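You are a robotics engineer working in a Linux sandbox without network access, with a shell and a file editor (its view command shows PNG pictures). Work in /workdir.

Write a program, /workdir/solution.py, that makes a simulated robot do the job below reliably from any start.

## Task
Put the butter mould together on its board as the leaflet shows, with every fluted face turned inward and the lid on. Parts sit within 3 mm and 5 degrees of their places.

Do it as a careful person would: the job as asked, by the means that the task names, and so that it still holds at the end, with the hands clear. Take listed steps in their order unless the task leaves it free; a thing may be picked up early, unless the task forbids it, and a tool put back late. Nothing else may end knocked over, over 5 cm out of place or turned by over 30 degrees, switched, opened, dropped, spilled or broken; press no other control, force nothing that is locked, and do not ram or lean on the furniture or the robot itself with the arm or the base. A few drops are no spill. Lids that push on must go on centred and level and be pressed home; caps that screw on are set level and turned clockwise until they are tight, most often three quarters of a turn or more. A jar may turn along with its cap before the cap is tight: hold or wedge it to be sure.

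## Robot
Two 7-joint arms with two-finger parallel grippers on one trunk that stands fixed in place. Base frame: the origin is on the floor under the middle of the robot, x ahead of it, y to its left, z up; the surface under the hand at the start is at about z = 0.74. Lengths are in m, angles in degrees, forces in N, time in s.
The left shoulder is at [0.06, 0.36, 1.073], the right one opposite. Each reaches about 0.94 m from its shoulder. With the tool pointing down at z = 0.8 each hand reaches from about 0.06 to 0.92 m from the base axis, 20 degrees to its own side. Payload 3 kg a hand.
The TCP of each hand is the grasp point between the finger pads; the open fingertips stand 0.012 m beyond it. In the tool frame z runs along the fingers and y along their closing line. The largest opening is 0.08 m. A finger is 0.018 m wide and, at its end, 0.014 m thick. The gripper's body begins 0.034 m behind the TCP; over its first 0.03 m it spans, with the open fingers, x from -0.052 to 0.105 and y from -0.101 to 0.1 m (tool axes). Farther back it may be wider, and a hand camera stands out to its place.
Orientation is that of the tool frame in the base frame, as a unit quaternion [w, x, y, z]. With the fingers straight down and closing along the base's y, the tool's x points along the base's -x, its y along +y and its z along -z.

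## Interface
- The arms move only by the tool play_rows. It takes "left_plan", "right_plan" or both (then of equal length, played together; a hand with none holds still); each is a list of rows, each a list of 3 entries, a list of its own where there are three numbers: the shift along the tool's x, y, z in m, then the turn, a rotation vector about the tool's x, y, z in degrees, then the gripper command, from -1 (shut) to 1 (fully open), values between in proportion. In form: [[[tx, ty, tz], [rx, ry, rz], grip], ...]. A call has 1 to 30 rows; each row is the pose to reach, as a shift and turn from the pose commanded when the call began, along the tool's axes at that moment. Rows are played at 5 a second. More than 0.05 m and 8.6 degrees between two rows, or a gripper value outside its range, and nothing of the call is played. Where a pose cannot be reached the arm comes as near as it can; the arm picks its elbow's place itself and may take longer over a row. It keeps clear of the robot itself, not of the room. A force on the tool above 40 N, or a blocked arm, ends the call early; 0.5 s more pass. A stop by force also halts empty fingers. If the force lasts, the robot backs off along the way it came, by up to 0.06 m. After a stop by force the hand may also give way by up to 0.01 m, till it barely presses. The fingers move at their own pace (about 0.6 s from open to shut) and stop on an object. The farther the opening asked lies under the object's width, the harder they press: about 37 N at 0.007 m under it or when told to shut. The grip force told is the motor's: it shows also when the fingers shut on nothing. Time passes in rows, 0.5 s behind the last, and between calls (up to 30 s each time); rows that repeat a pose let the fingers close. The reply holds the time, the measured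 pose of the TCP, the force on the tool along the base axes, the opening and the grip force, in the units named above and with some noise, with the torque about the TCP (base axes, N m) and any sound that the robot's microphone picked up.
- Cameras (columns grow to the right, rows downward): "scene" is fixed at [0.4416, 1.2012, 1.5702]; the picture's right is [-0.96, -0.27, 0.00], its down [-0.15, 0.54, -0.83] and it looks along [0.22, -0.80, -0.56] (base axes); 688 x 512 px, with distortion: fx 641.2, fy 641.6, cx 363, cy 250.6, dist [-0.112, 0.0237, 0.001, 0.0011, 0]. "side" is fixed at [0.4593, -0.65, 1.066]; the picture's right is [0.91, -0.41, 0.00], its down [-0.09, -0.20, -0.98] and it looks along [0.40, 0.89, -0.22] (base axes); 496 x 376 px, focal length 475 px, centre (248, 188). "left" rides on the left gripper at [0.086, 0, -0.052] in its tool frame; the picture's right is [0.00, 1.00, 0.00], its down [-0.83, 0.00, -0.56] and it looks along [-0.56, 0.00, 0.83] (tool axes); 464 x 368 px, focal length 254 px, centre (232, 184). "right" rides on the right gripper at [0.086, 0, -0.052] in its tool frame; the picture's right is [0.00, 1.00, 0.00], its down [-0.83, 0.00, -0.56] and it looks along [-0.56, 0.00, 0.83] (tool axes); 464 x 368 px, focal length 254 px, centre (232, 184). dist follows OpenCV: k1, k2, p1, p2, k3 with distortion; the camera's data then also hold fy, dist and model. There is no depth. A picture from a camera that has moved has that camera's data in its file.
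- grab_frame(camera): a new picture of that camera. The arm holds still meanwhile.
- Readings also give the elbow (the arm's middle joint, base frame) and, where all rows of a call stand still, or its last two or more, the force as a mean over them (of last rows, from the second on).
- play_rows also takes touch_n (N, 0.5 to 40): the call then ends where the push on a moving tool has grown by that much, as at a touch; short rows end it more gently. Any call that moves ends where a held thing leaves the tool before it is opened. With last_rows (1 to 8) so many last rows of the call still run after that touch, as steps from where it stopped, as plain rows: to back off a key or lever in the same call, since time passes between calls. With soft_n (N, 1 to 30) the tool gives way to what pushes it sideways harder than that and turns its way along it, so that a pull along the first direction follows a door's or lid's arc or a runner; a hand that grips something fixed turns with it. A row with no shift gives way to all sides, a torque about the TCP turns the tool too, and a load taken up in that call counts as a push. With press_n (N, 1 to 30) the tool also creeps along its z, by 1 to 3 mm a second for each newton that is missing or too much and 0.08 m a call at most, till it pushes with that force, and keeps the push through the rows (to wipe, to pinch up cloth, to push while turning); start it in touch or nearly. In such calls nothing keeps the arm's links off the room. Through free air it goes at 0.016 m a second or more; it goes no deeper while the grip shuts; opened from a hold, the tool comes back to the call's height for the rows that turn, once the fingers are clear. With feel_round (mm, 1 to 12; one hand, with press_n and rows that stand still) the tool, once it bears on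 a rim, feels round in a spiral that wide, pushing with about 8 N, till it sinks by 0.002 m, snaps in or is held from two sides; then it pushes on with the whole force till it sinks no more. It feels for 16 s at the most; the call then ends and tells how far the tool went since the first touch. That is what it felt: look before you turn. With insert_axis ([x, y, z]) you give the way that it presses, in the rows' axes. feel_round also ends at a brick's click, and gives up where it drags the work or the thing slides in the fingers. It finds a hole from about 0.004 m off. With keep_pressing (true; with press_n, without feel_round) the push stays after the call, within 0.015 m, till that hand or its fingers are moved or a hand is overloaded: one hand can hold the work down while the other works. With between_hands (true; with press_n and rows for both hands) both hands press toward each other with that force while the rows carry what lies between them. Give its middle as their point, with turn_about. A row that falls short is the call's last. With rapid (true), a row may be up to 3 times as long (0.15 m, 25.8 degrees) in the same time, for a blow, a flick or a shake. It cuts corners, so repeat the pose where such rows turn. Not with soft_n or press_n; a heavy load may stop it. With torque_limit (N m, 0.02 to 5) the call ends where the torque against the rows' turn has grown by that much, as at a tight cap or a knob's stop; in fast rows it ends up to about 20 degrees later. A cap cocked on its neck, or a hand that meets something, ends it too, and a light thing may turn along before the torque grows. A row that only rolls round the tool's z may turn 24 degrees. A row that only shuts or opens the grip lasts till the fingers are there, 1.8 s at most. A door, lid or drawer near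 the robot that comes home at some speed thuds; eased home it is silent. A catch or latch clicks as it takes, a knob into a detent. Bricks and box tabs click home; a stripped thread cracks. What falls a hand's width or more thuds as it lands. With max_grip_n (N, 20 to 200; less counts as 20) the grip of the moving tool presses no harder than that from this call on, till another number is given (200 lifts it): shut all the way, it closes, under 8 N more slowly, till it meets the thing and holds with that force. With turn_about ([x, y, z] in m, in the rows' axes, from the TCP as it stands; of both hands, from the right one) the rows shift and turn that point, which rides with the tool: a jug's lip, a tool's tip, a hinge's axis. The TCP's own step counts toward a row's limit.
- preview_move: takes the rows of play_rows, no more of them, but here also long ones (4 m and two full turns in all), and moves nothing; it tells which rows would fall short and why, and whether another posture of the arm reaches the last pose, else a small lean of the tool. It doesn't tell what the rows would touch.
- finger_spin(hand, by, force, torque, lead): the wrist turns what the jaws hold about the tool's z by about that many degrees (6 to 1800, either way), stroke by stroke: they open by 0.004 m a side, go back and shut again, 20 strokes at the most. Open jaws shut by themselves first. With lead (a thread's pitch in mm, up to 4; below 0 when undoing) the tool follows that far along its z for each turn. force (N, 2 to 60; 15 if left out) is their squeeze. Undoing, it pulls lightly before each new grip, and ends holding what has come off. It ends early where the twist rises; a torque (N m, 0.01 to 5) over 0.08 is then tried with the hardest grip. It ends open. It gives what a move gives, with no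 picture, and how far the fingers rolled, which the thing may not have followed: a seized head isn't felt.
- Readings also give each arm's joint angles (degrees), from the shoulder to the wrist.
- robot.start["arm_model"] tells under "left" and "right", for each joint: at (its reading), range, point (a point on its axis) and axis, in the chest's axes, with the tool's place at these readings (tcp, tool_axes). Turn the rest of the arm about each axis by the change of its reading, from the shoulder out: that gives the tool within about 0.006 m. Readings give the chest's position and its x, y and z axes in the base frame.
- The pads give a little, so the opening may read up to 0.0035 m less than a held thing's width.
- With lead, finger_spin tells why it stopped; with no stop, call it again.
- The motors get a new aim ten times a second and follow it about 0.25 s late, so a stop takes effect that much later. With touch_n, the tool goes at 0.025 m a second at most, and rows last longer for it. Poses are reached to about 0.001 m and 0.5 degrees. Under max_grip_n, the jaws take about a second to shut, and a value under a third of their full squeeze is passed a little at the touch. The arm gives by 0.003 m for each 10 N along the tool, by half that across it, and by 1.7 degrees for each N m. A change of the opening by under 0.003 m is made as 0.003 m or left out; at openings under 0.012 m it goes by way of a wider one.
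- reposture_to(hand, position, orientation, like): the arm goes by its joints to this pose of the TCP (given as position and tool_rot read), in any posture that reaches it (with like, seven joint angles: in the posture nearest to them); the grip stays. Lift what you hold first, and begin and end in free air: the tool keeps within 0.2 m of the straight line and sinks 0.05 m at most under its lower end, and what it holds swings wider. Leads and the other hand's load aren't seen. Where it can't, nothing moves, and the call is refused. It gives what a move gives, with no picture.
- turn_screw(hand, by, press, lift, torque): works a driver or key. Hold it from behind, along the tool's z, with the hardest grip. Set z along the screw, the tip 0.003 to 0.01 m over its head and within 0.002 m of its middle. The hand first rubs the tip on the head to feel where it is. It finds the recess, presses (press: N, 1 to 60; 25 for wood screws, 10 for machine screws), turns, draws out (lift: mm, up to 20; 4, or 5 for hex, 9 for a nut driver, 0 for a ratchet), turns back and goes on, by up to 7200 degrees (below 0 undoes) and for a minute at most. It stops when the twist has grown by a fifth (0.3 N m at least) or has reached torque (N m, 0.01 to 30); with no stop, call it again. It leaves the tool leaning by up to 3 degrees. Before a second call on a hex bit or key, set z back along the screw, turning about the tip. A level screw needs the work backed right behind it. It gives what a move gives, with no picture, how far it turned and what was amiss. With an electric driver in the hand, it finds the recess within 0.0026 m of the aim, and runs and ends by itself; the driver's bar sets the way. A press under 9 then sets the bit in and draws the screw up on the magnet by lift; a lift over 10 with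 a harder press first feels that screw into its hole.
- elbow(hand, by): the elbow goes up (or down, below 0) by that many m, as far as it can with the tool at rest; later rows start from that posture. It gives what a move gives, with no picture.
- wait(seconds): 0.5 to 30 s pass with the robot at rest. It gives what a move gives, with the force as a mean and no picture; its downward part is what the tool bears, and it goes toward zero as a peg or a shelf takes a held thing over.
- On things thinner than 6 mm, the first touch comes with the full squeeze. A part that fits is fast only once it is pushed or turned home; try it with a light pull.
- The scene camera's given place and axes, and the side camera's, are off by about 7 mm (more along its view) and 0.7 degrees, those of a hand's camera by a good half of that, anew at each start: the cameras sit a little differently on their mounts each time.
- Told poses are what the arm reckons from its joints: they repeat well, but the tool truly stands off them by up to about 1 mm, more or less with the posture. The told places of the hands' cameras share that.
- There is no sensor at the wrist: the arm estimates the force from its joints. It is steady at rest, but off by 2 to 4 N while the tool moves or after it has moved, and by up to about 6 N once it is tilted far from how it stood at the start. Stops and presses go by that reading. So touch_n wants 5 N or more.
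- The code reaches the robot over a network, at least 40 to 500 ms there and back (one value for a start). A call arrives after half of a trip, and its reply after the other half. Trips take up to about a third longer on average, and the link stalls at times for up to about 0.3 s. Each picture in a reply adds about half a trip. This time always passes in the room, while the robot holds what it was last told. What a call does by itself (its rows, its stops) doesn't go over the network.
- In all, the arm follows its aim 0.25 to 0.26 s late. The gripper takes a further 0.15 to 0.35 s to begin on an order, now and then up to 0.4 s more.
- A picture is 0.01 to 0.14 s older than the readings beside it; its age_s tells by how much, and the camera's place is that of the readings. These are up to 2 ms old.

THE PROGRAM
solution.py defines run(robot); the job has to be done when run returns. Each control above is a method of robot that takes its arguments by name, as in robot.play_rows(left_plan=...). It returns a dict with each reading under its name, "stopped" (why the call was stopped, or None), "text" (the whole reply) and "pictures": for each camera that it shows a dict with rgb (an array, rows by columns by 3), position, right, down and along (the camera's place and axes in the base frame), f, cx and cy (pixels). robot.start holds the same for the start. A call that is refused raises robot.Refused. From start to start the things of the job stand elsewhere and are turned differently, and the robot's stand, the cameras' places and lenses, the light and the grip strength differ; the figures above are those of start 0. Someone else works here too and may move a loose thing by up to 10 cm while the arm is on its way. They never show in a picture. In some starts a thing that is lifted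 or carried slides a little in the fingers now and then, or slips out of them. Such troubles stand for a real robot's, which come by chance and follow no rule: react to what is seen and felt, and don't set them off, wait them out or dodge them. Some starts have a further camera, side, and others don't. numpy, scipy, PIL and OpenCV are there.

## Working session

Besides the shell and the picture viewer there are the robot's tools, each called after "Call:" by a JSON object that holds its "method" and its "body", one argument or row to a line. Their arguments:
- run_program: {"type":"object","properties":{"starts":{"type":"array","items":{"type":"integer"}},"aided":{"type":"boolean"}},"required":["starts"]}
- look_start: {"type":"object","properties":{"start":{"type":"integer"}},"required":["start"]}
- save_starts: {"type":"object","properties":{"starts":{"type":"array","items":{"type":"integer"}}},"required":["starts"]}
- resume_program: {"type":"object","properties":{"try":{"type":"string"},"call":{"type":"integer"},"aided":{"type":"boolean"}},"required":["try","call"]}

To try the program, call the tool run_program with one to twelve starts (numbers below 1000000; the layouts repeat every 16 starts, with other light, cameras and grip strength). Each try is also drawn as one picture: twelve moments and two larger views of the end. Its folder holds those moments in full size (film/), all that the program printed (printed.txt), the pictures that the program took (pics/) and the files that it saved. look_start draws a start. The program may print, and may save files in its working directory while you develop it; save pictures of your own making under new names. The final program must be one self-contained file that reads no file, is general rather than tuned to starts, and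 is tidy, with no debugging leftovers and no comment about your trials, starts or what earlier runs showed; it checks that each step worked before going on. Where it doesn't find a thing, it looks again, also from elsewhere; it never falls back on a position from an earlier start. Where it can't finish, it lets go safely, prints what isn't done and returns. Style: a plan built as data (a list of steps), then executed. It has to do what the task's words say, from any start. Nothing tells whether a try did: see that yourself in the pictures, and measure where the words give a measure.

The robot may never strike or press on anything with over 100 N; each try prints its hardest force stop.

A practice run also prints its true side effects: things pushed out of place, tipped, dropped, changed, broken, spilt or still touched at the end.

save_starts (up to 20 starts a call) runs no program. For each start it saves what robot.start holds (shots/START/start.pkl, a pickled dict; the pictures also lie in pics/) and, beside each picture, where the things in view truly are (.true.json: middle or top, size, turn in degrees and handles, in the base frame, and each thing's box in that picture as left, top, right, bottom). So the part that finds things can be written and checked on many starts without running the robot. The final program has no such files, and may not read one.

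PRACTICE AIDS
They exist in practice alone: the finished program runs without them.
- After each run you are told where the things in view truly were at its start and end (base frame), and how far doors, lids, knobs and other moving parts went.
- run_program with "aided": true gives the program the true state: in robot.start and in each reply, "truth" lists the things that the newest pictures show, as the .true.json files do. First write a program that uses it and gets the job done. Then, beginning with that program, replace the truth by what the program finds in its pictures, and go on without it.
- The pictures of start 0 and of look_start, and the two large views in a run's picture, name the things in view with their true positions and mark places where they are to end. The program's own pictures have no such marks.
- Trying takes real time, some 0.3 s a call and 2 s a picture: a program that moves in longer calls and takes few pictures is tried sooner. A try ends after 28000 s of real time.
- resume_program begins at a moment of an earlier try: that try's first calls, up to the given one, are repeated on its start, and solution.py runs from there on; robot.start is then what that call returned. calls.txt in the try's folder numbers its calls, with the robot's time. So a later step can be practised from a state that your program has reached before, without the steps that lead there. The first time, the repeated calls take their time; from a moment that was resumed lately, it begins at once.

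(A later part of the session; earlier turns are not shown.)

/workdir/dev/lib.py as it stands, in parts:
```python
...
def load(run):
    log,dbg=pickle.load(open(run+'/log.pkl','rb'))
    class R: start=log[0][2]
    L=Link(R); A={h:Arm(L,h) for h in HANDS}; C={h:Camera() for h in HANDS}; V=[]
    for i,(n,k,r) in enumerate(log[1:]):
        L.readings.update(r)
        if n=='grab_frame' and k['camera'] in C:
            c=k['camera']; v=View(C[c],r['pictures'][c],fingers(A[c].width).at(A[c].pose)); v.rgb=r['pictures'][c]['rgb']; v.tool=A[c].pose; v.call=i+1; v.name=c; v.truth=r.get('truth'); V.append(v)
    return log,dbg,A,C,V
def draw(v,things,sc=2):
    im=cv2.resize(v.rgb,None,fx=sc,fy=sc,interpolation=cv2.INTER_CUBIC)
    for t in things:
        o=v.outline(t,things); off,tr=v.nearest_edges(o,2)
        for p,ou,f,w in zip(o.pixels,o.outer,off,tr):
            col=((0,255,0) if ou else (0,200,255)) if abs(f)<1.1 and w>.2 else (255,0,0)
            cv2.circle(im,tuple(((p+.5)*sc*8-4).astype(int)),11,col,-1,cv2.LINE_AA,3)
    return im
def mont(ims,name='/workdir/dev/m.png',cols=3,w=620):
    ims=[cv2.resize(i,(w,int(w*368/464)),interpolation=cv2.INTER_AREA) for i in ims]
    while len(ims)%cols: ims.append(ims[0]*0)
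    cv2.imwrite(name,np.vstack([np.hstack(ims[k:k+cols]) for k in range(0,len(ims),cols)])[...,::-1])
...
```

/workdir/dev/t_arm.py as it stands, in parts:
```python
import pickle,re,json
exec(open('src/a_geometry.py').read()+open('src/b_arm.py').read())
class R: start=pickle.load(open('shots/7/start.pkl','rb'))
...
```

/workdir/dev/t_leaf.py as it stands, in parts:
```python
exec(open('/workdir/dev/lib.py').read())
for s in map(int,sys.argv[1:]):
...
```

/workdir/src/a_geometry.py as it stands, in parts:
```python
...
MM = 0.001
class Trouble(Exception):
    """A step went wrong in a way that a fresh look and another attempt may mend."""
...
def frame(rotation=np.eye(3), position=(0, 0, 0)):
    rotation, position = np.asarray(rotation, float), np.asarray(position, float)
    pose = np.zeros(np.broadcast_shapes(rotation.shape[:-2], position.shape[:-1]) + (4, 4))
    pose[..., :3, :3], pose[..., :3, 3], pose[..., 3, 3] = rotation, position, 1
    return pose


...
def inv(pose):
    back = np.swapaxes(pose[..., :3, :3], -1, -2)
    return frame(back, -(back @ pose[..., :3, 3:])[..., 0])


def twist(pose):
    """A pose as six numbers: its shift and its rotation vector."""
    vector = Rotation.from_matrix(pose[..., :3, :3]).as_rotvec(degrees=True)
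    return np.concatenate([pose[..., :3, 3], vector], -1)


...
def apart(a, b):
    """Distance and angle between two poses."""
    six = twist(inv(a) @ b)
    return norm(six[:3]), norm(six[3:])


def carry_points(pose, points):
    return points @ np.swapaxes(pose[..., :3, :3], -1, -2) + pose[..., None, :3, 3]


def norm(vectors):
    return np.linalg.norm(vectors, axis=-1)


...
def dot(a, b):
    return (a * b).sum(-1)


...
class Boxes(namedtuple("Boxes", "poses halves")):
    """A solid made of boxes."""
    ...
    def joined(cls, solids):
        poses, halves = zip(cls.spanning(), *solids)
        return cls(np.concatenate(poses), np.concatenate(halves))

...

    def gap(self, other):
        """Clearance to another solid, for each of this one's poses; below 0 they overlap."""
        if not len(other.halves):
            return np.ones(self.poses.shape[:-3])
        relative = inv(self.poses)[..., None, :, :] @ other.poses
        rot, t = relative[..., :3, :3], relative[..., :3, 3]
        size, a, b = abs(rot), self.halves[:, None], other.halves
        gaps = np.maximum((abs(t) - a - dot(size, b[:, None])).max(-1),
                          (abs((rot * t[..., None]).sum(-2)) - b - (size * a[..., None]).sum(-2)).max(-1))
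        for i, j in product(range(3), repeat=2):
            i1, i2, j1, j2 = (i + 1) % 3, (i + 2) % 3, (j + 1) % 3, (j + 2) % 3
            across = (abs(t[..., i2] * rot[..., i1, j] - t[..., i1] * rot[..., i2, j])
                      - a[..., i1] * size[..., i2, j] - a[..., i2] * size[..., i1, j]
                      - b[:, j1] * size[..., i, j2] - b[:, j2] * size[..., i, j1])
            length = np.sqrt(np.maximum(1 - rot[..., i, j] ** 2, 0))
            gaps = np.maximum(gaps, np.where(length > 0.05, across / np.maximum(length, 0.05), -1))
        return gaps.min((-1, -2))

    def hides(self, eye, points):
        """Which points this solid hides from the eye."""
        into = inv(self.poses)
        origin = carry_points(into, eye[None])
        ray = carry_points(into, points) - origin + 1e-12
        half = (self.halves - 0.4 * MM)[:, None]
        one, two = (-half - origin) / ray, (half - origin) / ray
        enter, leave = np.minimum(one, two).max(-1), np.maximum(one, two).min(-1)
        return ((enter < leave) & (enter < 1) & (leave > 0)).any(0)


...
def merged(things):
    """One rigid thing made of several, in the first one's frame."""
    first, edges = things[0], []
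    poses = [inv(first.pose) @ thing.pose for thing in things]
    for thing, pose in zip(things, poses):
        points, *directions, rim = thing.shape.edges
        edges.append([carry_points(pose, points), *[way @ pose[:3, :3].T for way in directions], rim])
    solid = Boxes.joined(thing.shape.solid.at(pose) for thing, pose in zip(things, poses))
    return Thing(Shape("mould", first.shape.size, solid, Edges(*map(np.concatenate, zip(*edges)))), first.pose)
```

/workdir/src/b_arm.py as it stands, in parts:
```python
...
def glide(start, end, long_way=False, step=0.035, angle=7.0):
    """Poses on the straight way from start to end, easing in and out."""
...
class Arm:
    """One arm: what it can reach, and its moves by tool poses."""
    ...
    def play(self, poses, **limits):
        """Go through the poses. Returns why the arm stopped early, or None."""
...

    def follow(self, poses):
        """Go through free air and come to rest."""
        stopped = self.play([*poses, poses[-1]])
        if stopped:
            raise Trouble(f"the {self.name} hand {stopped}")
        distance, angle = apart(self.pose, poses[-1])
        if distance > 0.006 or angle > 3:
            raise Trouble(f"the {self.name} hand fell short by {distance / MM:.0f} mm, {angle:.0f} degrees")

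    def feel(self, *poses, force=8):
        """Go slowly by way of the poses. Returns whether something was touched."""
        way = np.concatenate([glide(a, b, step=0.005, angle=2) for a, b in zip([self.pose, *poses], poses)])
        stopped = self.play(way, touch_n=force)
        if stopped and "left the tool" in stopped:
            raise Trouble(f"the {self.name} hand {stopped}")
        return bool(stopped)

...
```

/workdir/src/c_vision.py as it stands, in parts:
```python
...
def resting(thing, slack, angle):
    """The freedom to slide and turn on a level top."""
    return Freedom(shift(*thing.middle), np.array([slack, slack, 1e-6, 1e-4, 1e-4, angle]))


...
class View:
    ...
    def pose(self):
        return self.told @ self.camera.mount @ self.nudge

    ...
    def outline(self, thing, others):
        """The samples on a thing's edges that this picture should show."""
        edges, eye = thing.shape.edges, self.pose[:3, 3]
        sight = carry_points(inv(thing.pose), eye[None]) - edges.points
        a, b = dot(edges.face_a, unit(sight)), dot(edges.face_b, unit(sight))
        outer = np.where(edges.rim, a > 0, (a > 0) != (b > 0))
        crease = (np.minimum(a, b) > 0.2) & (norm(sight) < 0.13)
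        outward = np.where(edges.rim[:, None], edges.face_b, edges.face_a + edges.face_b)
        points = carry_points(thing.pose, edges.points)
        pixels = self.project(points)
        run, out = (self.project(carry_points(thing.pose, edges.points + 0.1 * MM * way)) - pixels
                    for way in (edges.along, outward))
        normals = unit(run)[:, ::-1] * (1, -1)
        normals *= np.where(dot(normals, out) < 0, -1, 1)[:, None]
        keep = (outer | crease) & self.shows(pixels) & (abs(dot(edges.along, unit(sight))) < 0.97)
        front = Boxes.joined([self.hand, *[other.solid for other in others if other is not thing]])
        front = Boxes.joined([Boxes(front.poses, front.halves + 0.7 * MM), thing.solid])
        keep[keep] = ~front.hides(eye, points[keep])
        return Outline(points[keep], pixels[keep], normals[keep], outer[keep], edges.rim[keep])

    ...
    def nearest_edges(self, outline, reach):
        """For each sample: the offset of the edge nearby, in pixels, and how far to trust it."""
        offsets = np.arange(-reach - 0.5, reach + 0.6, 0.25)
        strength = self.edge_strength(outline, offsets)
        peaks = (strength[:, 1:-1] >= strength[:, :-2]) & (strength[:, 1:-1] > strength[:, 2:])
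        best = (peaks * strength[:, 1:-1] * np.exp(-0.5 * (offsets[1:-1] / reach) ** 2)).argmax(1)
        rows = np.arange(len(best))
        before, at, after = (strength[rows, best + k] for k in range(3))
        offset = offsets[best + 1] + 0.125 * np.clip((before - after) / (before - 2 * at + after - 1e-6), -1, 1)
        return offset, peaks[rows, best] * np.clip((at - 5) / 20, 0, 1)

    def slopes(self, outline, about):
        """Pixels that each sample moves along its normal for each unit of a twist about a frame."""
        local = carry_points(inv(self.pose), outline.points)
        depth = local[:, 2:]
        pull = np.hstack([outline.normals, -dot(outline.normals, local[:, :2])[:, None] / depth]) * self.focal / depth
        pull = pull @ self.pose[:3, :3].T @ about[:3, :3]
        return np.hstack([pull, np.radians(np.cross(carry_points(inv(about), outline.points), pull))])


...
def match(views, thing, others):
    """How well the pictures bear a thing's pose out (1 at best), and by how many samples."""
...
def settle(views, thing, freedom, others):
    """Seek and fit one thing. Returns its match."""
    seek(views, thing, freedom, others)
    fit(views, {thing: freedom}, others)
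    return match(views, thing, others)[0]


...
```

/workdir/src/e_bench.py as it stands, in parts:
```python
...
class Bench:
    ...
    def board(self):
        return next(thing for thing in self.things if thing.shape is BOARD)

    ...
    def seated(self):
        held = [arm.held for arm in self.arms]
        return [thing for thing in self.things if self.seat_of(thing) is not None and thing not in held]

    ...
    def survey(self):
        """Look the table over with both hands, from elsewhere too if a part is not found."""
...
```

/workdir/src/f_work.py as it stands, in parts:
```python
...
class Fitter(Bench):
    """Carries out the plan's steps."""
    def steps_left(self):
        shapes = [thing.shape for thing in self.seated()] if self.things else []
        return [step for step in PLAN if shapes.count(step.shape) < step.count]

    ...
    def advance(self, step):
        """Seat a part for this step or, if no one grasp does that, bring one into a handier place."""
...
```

View /workdir/runs/011_start6/film.png

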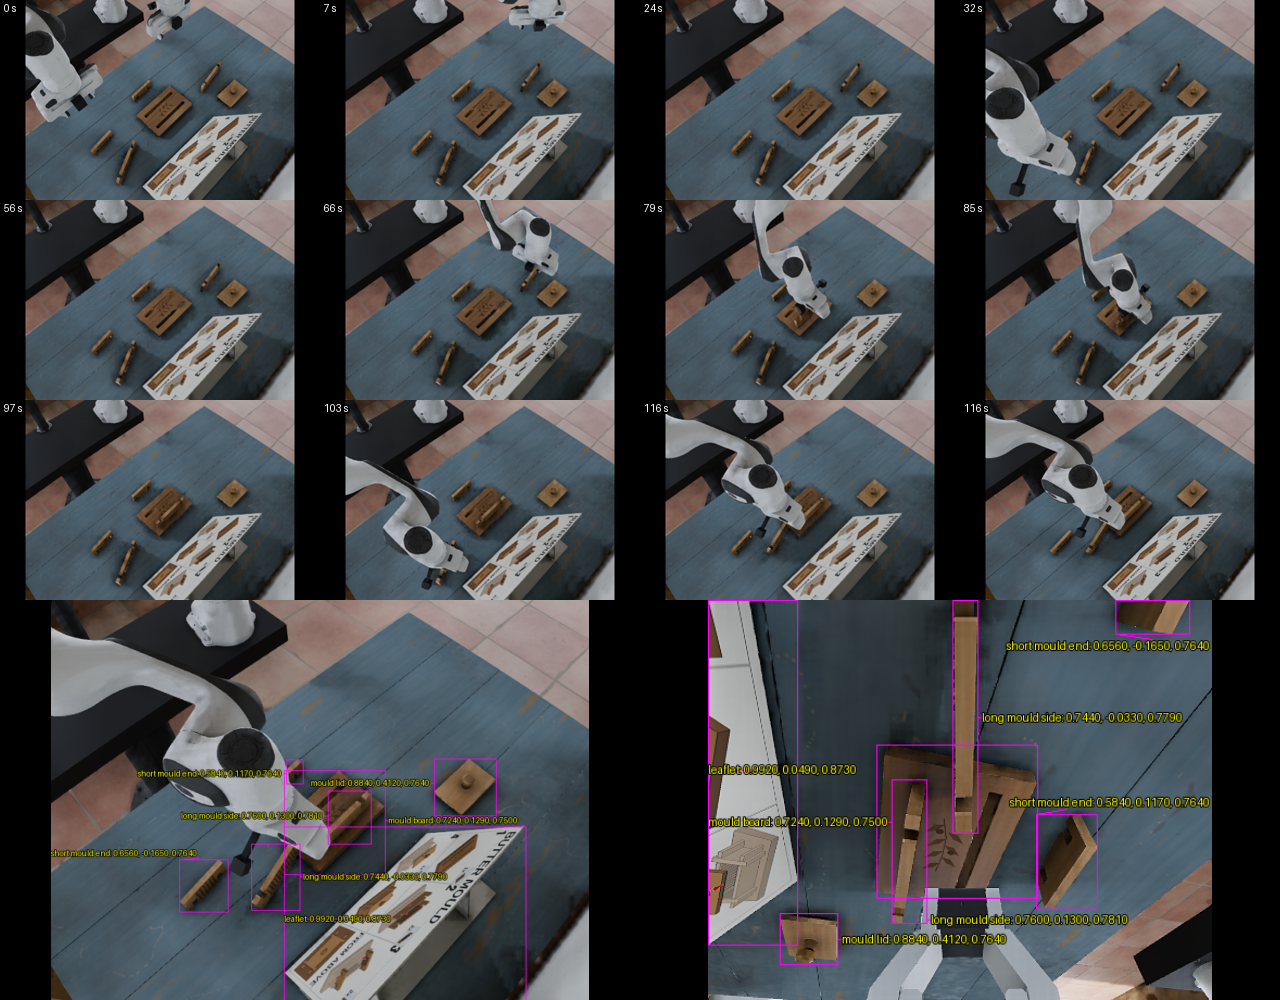

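```bash
cd /workdir && cat > dev/replay.py <<'EOF'
exec(open('/workdir/dev/lib.py').read())
class Done(Exception): pass
def replay(run,upto=None,src=None):
    """Run the program against a recorded log; returns the fitter at the point where the log ends."""
    log,_=pickle.load(open(run+'/log.pkl','rb'))
    class R:
        start=log[0][2]; i=0
        class Refused(Exception): pass
        def __getattr__(s,name):
            def f(**k):
                s.i+=1
                if s.i>=len(log) or (upto and s.i>upto): raise Done
                n,k0,r=log[s.i]
                if n!=name: print('diverged at',s.i,n,name); raise Done
                return r
            return f
    return R(),log
_look=Arm.look
SEEN=[]
def look(self):
    v=_look(self); v.rgb=self.link.readings['pictures'][self.name]['rgb']; v.call=self.link.robot.i; SEEN.append(v); return v
Arm.look=look
EOF
cat > dev/t5.py <<'EOF'
exec(open('/workdir/dev/replay.py').read())
r,log=replay('runs/011_start5'); F=Fitter(r); F.survey()
try:
    while 1: F.advance(F.steps_left()[0])
except Trouble as e: print(e)
v=SEEN[-1]; m=merged([F.board,*F.seated()]); oth=[t for t in F.things if t is not F.board and t not in F.seated()]
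print(match([v],m,oth)); a=draw(v,[m]+oth); print(settle([v],m,resting(m,.0015,1),oth),twist(inv(F.board.pose)@m.pose))
mont([a,draw(v,[m]+oth)],cols=2,w=928)
EOF
python3 dev/t5.py
```

```text
MOVE left 0.0 SEAT False [ 0.1  0.5 -0.   0.  -0.2  0. ] INSPECT True [array([ 0.1,  0. , -0.2,  0.1, -0. ,  0. ])] 0.94 1.0
MOVE right 0.6 the board is not where it was
(np.float64(0.36656512384829315), np.int64(92))
0.4319033468923261 [-0.003  0.     0.    -0.     0.     0.404]
```

View /workdir/dev/m.png

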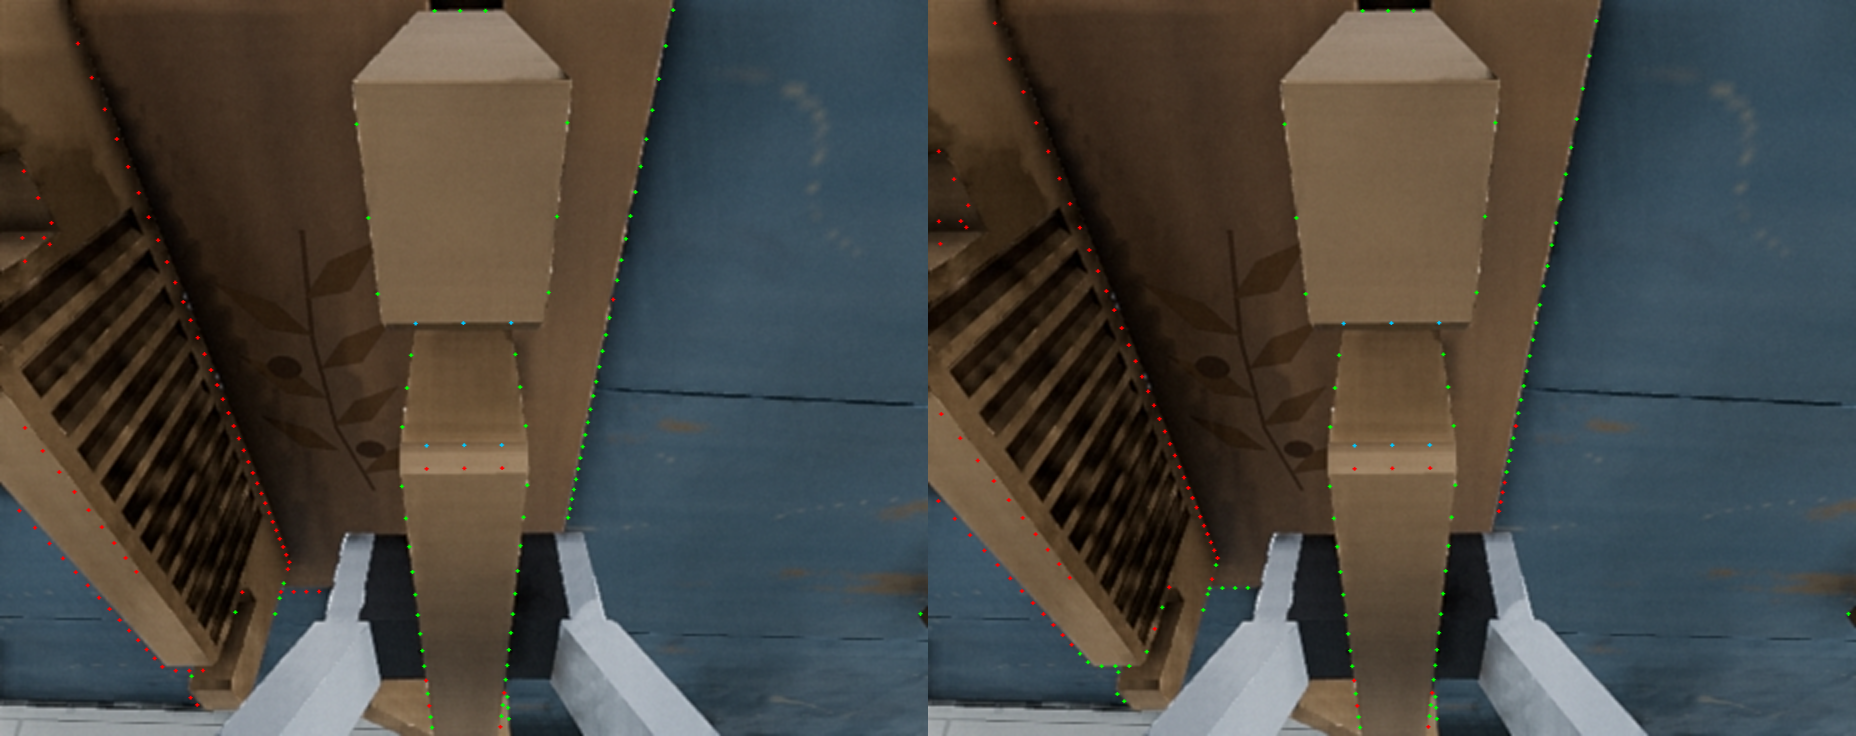

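```bash
cd /workdir && python3 - <<'EOF'
p='src/c_vision.py'; s=open(p).read()
s=s.replace('''        normals *= np.where(dot(normals, out) < 0, -1, 1)[:, None]
''','''        steps = np.maximum(1, 0.75 * MM * self.focal / norm(sight))
        normals *= np.where(dot(normals, out) < 0, -steps, steps)[:, None]
''')
s=s.replace('''        """The samples on a thing's edges that this picture should show."""''','''        """The samples on a thing's edges that should show. A normal is one step: a pixel, or more if near."""''')
s=s.replace('''the offset of the edge nearby, in pixels, and''','''the offset of the edge nearby, in steps, and''')
s=s.replace('''        """Pixels that each sample moves along its normal for each unit of a twist about a frame."""
        local = carry_points(inv(self.pose), outline.points)
        depth = local[:, 2:]
        pull = np.hstack([outline.normals, -dot(outline.normals, local[:, :2])[:, None] / depth]) * self.focal / depth
''','''        """Steps that each sample moves along its normal for each unit of a twist about a frame."""
        local = carry_points(inv(self.pose), outline.points)
        across, depth = outline.normals / norm(outline.normals)[:, None] ** 2, local[:, 2:]
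        pull = np.hstack([across, -dot(across, local[:, :2])[:, None] / depth]) * self.focal / depth
''')
open(p,'w').write(s)

p='src/a_geometry.py'; s=open(p).read()
a=s.index('    def gap(self, other):'); b=s.index('    def hides(self')
s=s[:a]+'''    def distance(self, points):
        """From each of (..., n, 3) points to each box, as (..., box, n)."""
        local = carry_points(inv(self.poses), points[..., None, :, :])
        return norm(np.maximum(abs(local) - self.halves[:, None], 0))

    def gap(self, other):
        """Clearance to another solid, for each of this one's poses; below 0 they overlap."""
        gaps = other.distance(self.poses[..., :3, 3]) - norm(self.halves)
        *which, theirs, mine = near = np.nonzero(gaps < 0.03)
        relative = inv(other.poses)[theirs] @ self.poses[(*which, mine)]
        rot, t = relative[:, :3, :3], relative[:, :3, 3]
        size, a, b = abs(rot), other.halves[theirs], self.halves[mine]
        exact = np.maximum((abs(t) - a - dot(size, b[:, None])).max(1),
                           (abs((rot * t[..., None]).sum(1)) - b - (size * a[..., None]).sum(1)).max(1))
        for i, j in product(range(3), repeat=2):
            i1, i2, j1, j2 = (i + 1) % 3, (i + 2) % 3, (j + 1) % 3, (j + 2) % 3
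            across = (abs(t[:, i2] * rot[:, i1, j] - t[:, i1] * rot[:, i2, j])
                      - a[:, i1] * size[:, i2, j] - a[:, i2] * size[:, i1, j]
                      - b[:, j1] * size[:, i, j2] - b[:, j2] * size[:, i, j1])
            length = np.sqrt(np.maximum(1 - rot[:, i, j] ** 2, 0))
            exact = np.maximum(exact, np.where(length > 0.05, across / np.maximum(length, 0.05), -1))
        gaps[near] = exact
        return gaps.min((-1, -2), initial=1)

'''+s[b:]
s=s.replace('''        points, *directions, rim = thing.shape.edges
''','''        others = Boxes.joined(other.solid for other in things if other is not thing)
        bare = others.distance(carry_points(thing.pose, thing.shape.edges.points)).min(0, initial=1) > 1.5 * MM
        points, *directions, rim = (column[bare] for column in thing.shape.edges)
''')
open(p,'w').write(s)

p='src/b_arm.py'; s=open(p).read()
a=s.index('    def follow(self'); b=s.index('    def feel(self')
s=s[:a]+'''    def follow(self, poses):
        """Go through free air and come to rest at the last pose."""
        goal = poses[-1]
        for _ in range(3):
            stopped = self.play([*poses, goal])
            if stopped:
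                raise Trouble(f"the {self.name} hand {stopped}")
            distance, angle = apart(self.pose, goal)
            if distance < 0.005 and angle < 2.5:
                return
            poses = glide(self.pose, goal)
        raise Trouble(f"the {self.name} hand fell short by {distance / MM:.0f} mm and {angle:.0f} degrees")

'''+s[b:]
open(p,'w').write(s)
EOF
python3 dev/t5.py; python3 dev/t_plan.py 0 1
```

```text
MOVE left 0.0 SEAT False [-0.2  0.5  0.5  0.1 -0.6 -0.2] INSPECT True [array([-0.2, -0. , -0.1,  0.2, -0.1,  0. ])] 0.95 1.0
MOVE right 0.6 diverged at 45 grab_frame play_rows
{'long side': [626, 940], 'short end': [748, 1124], 'lid': [396]}
0 lo l c0.0 t10 sk0 19,18@0.08 | lo l c3.4 t10 sk20 26,21@0.14 | sh l c0.0 t10 sk0 24,14@0.12 | sh l c13.0 t40 sk30 36,58@0.16 | li l c0.0 t0 sk0 16,20@0.14 2s
1 lo r c0.4 t5 sk0 19,19@0.12 | STAGE lo l c0.0 t10 sk0 19,22@0.12 | lo r c2.6 t10 sk0 20,22@0.14 | sh r c0.0 t10 sk0 17,38@0.12 | sh l c0.3 t15 sk0 20,36@0.14 | li l c0.8 t15 sk0 30,17@0.14 2sTraceback (most recent call last):
  File "/workdir/dev/t5.py", line 4, in <module>
    while 1: F.advance(F.steps_left()[0])
             ~~~~~~~~~^^^^^^^^^^^^^^^^^^^
  File "src", line 1034, in advance
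  File "src", line 1094, in seat
  File "src", line 377, in follow
  File "src", line 366, in play
  File "src", line 411, in call
  File "<string>", line 14, in f
Done
```

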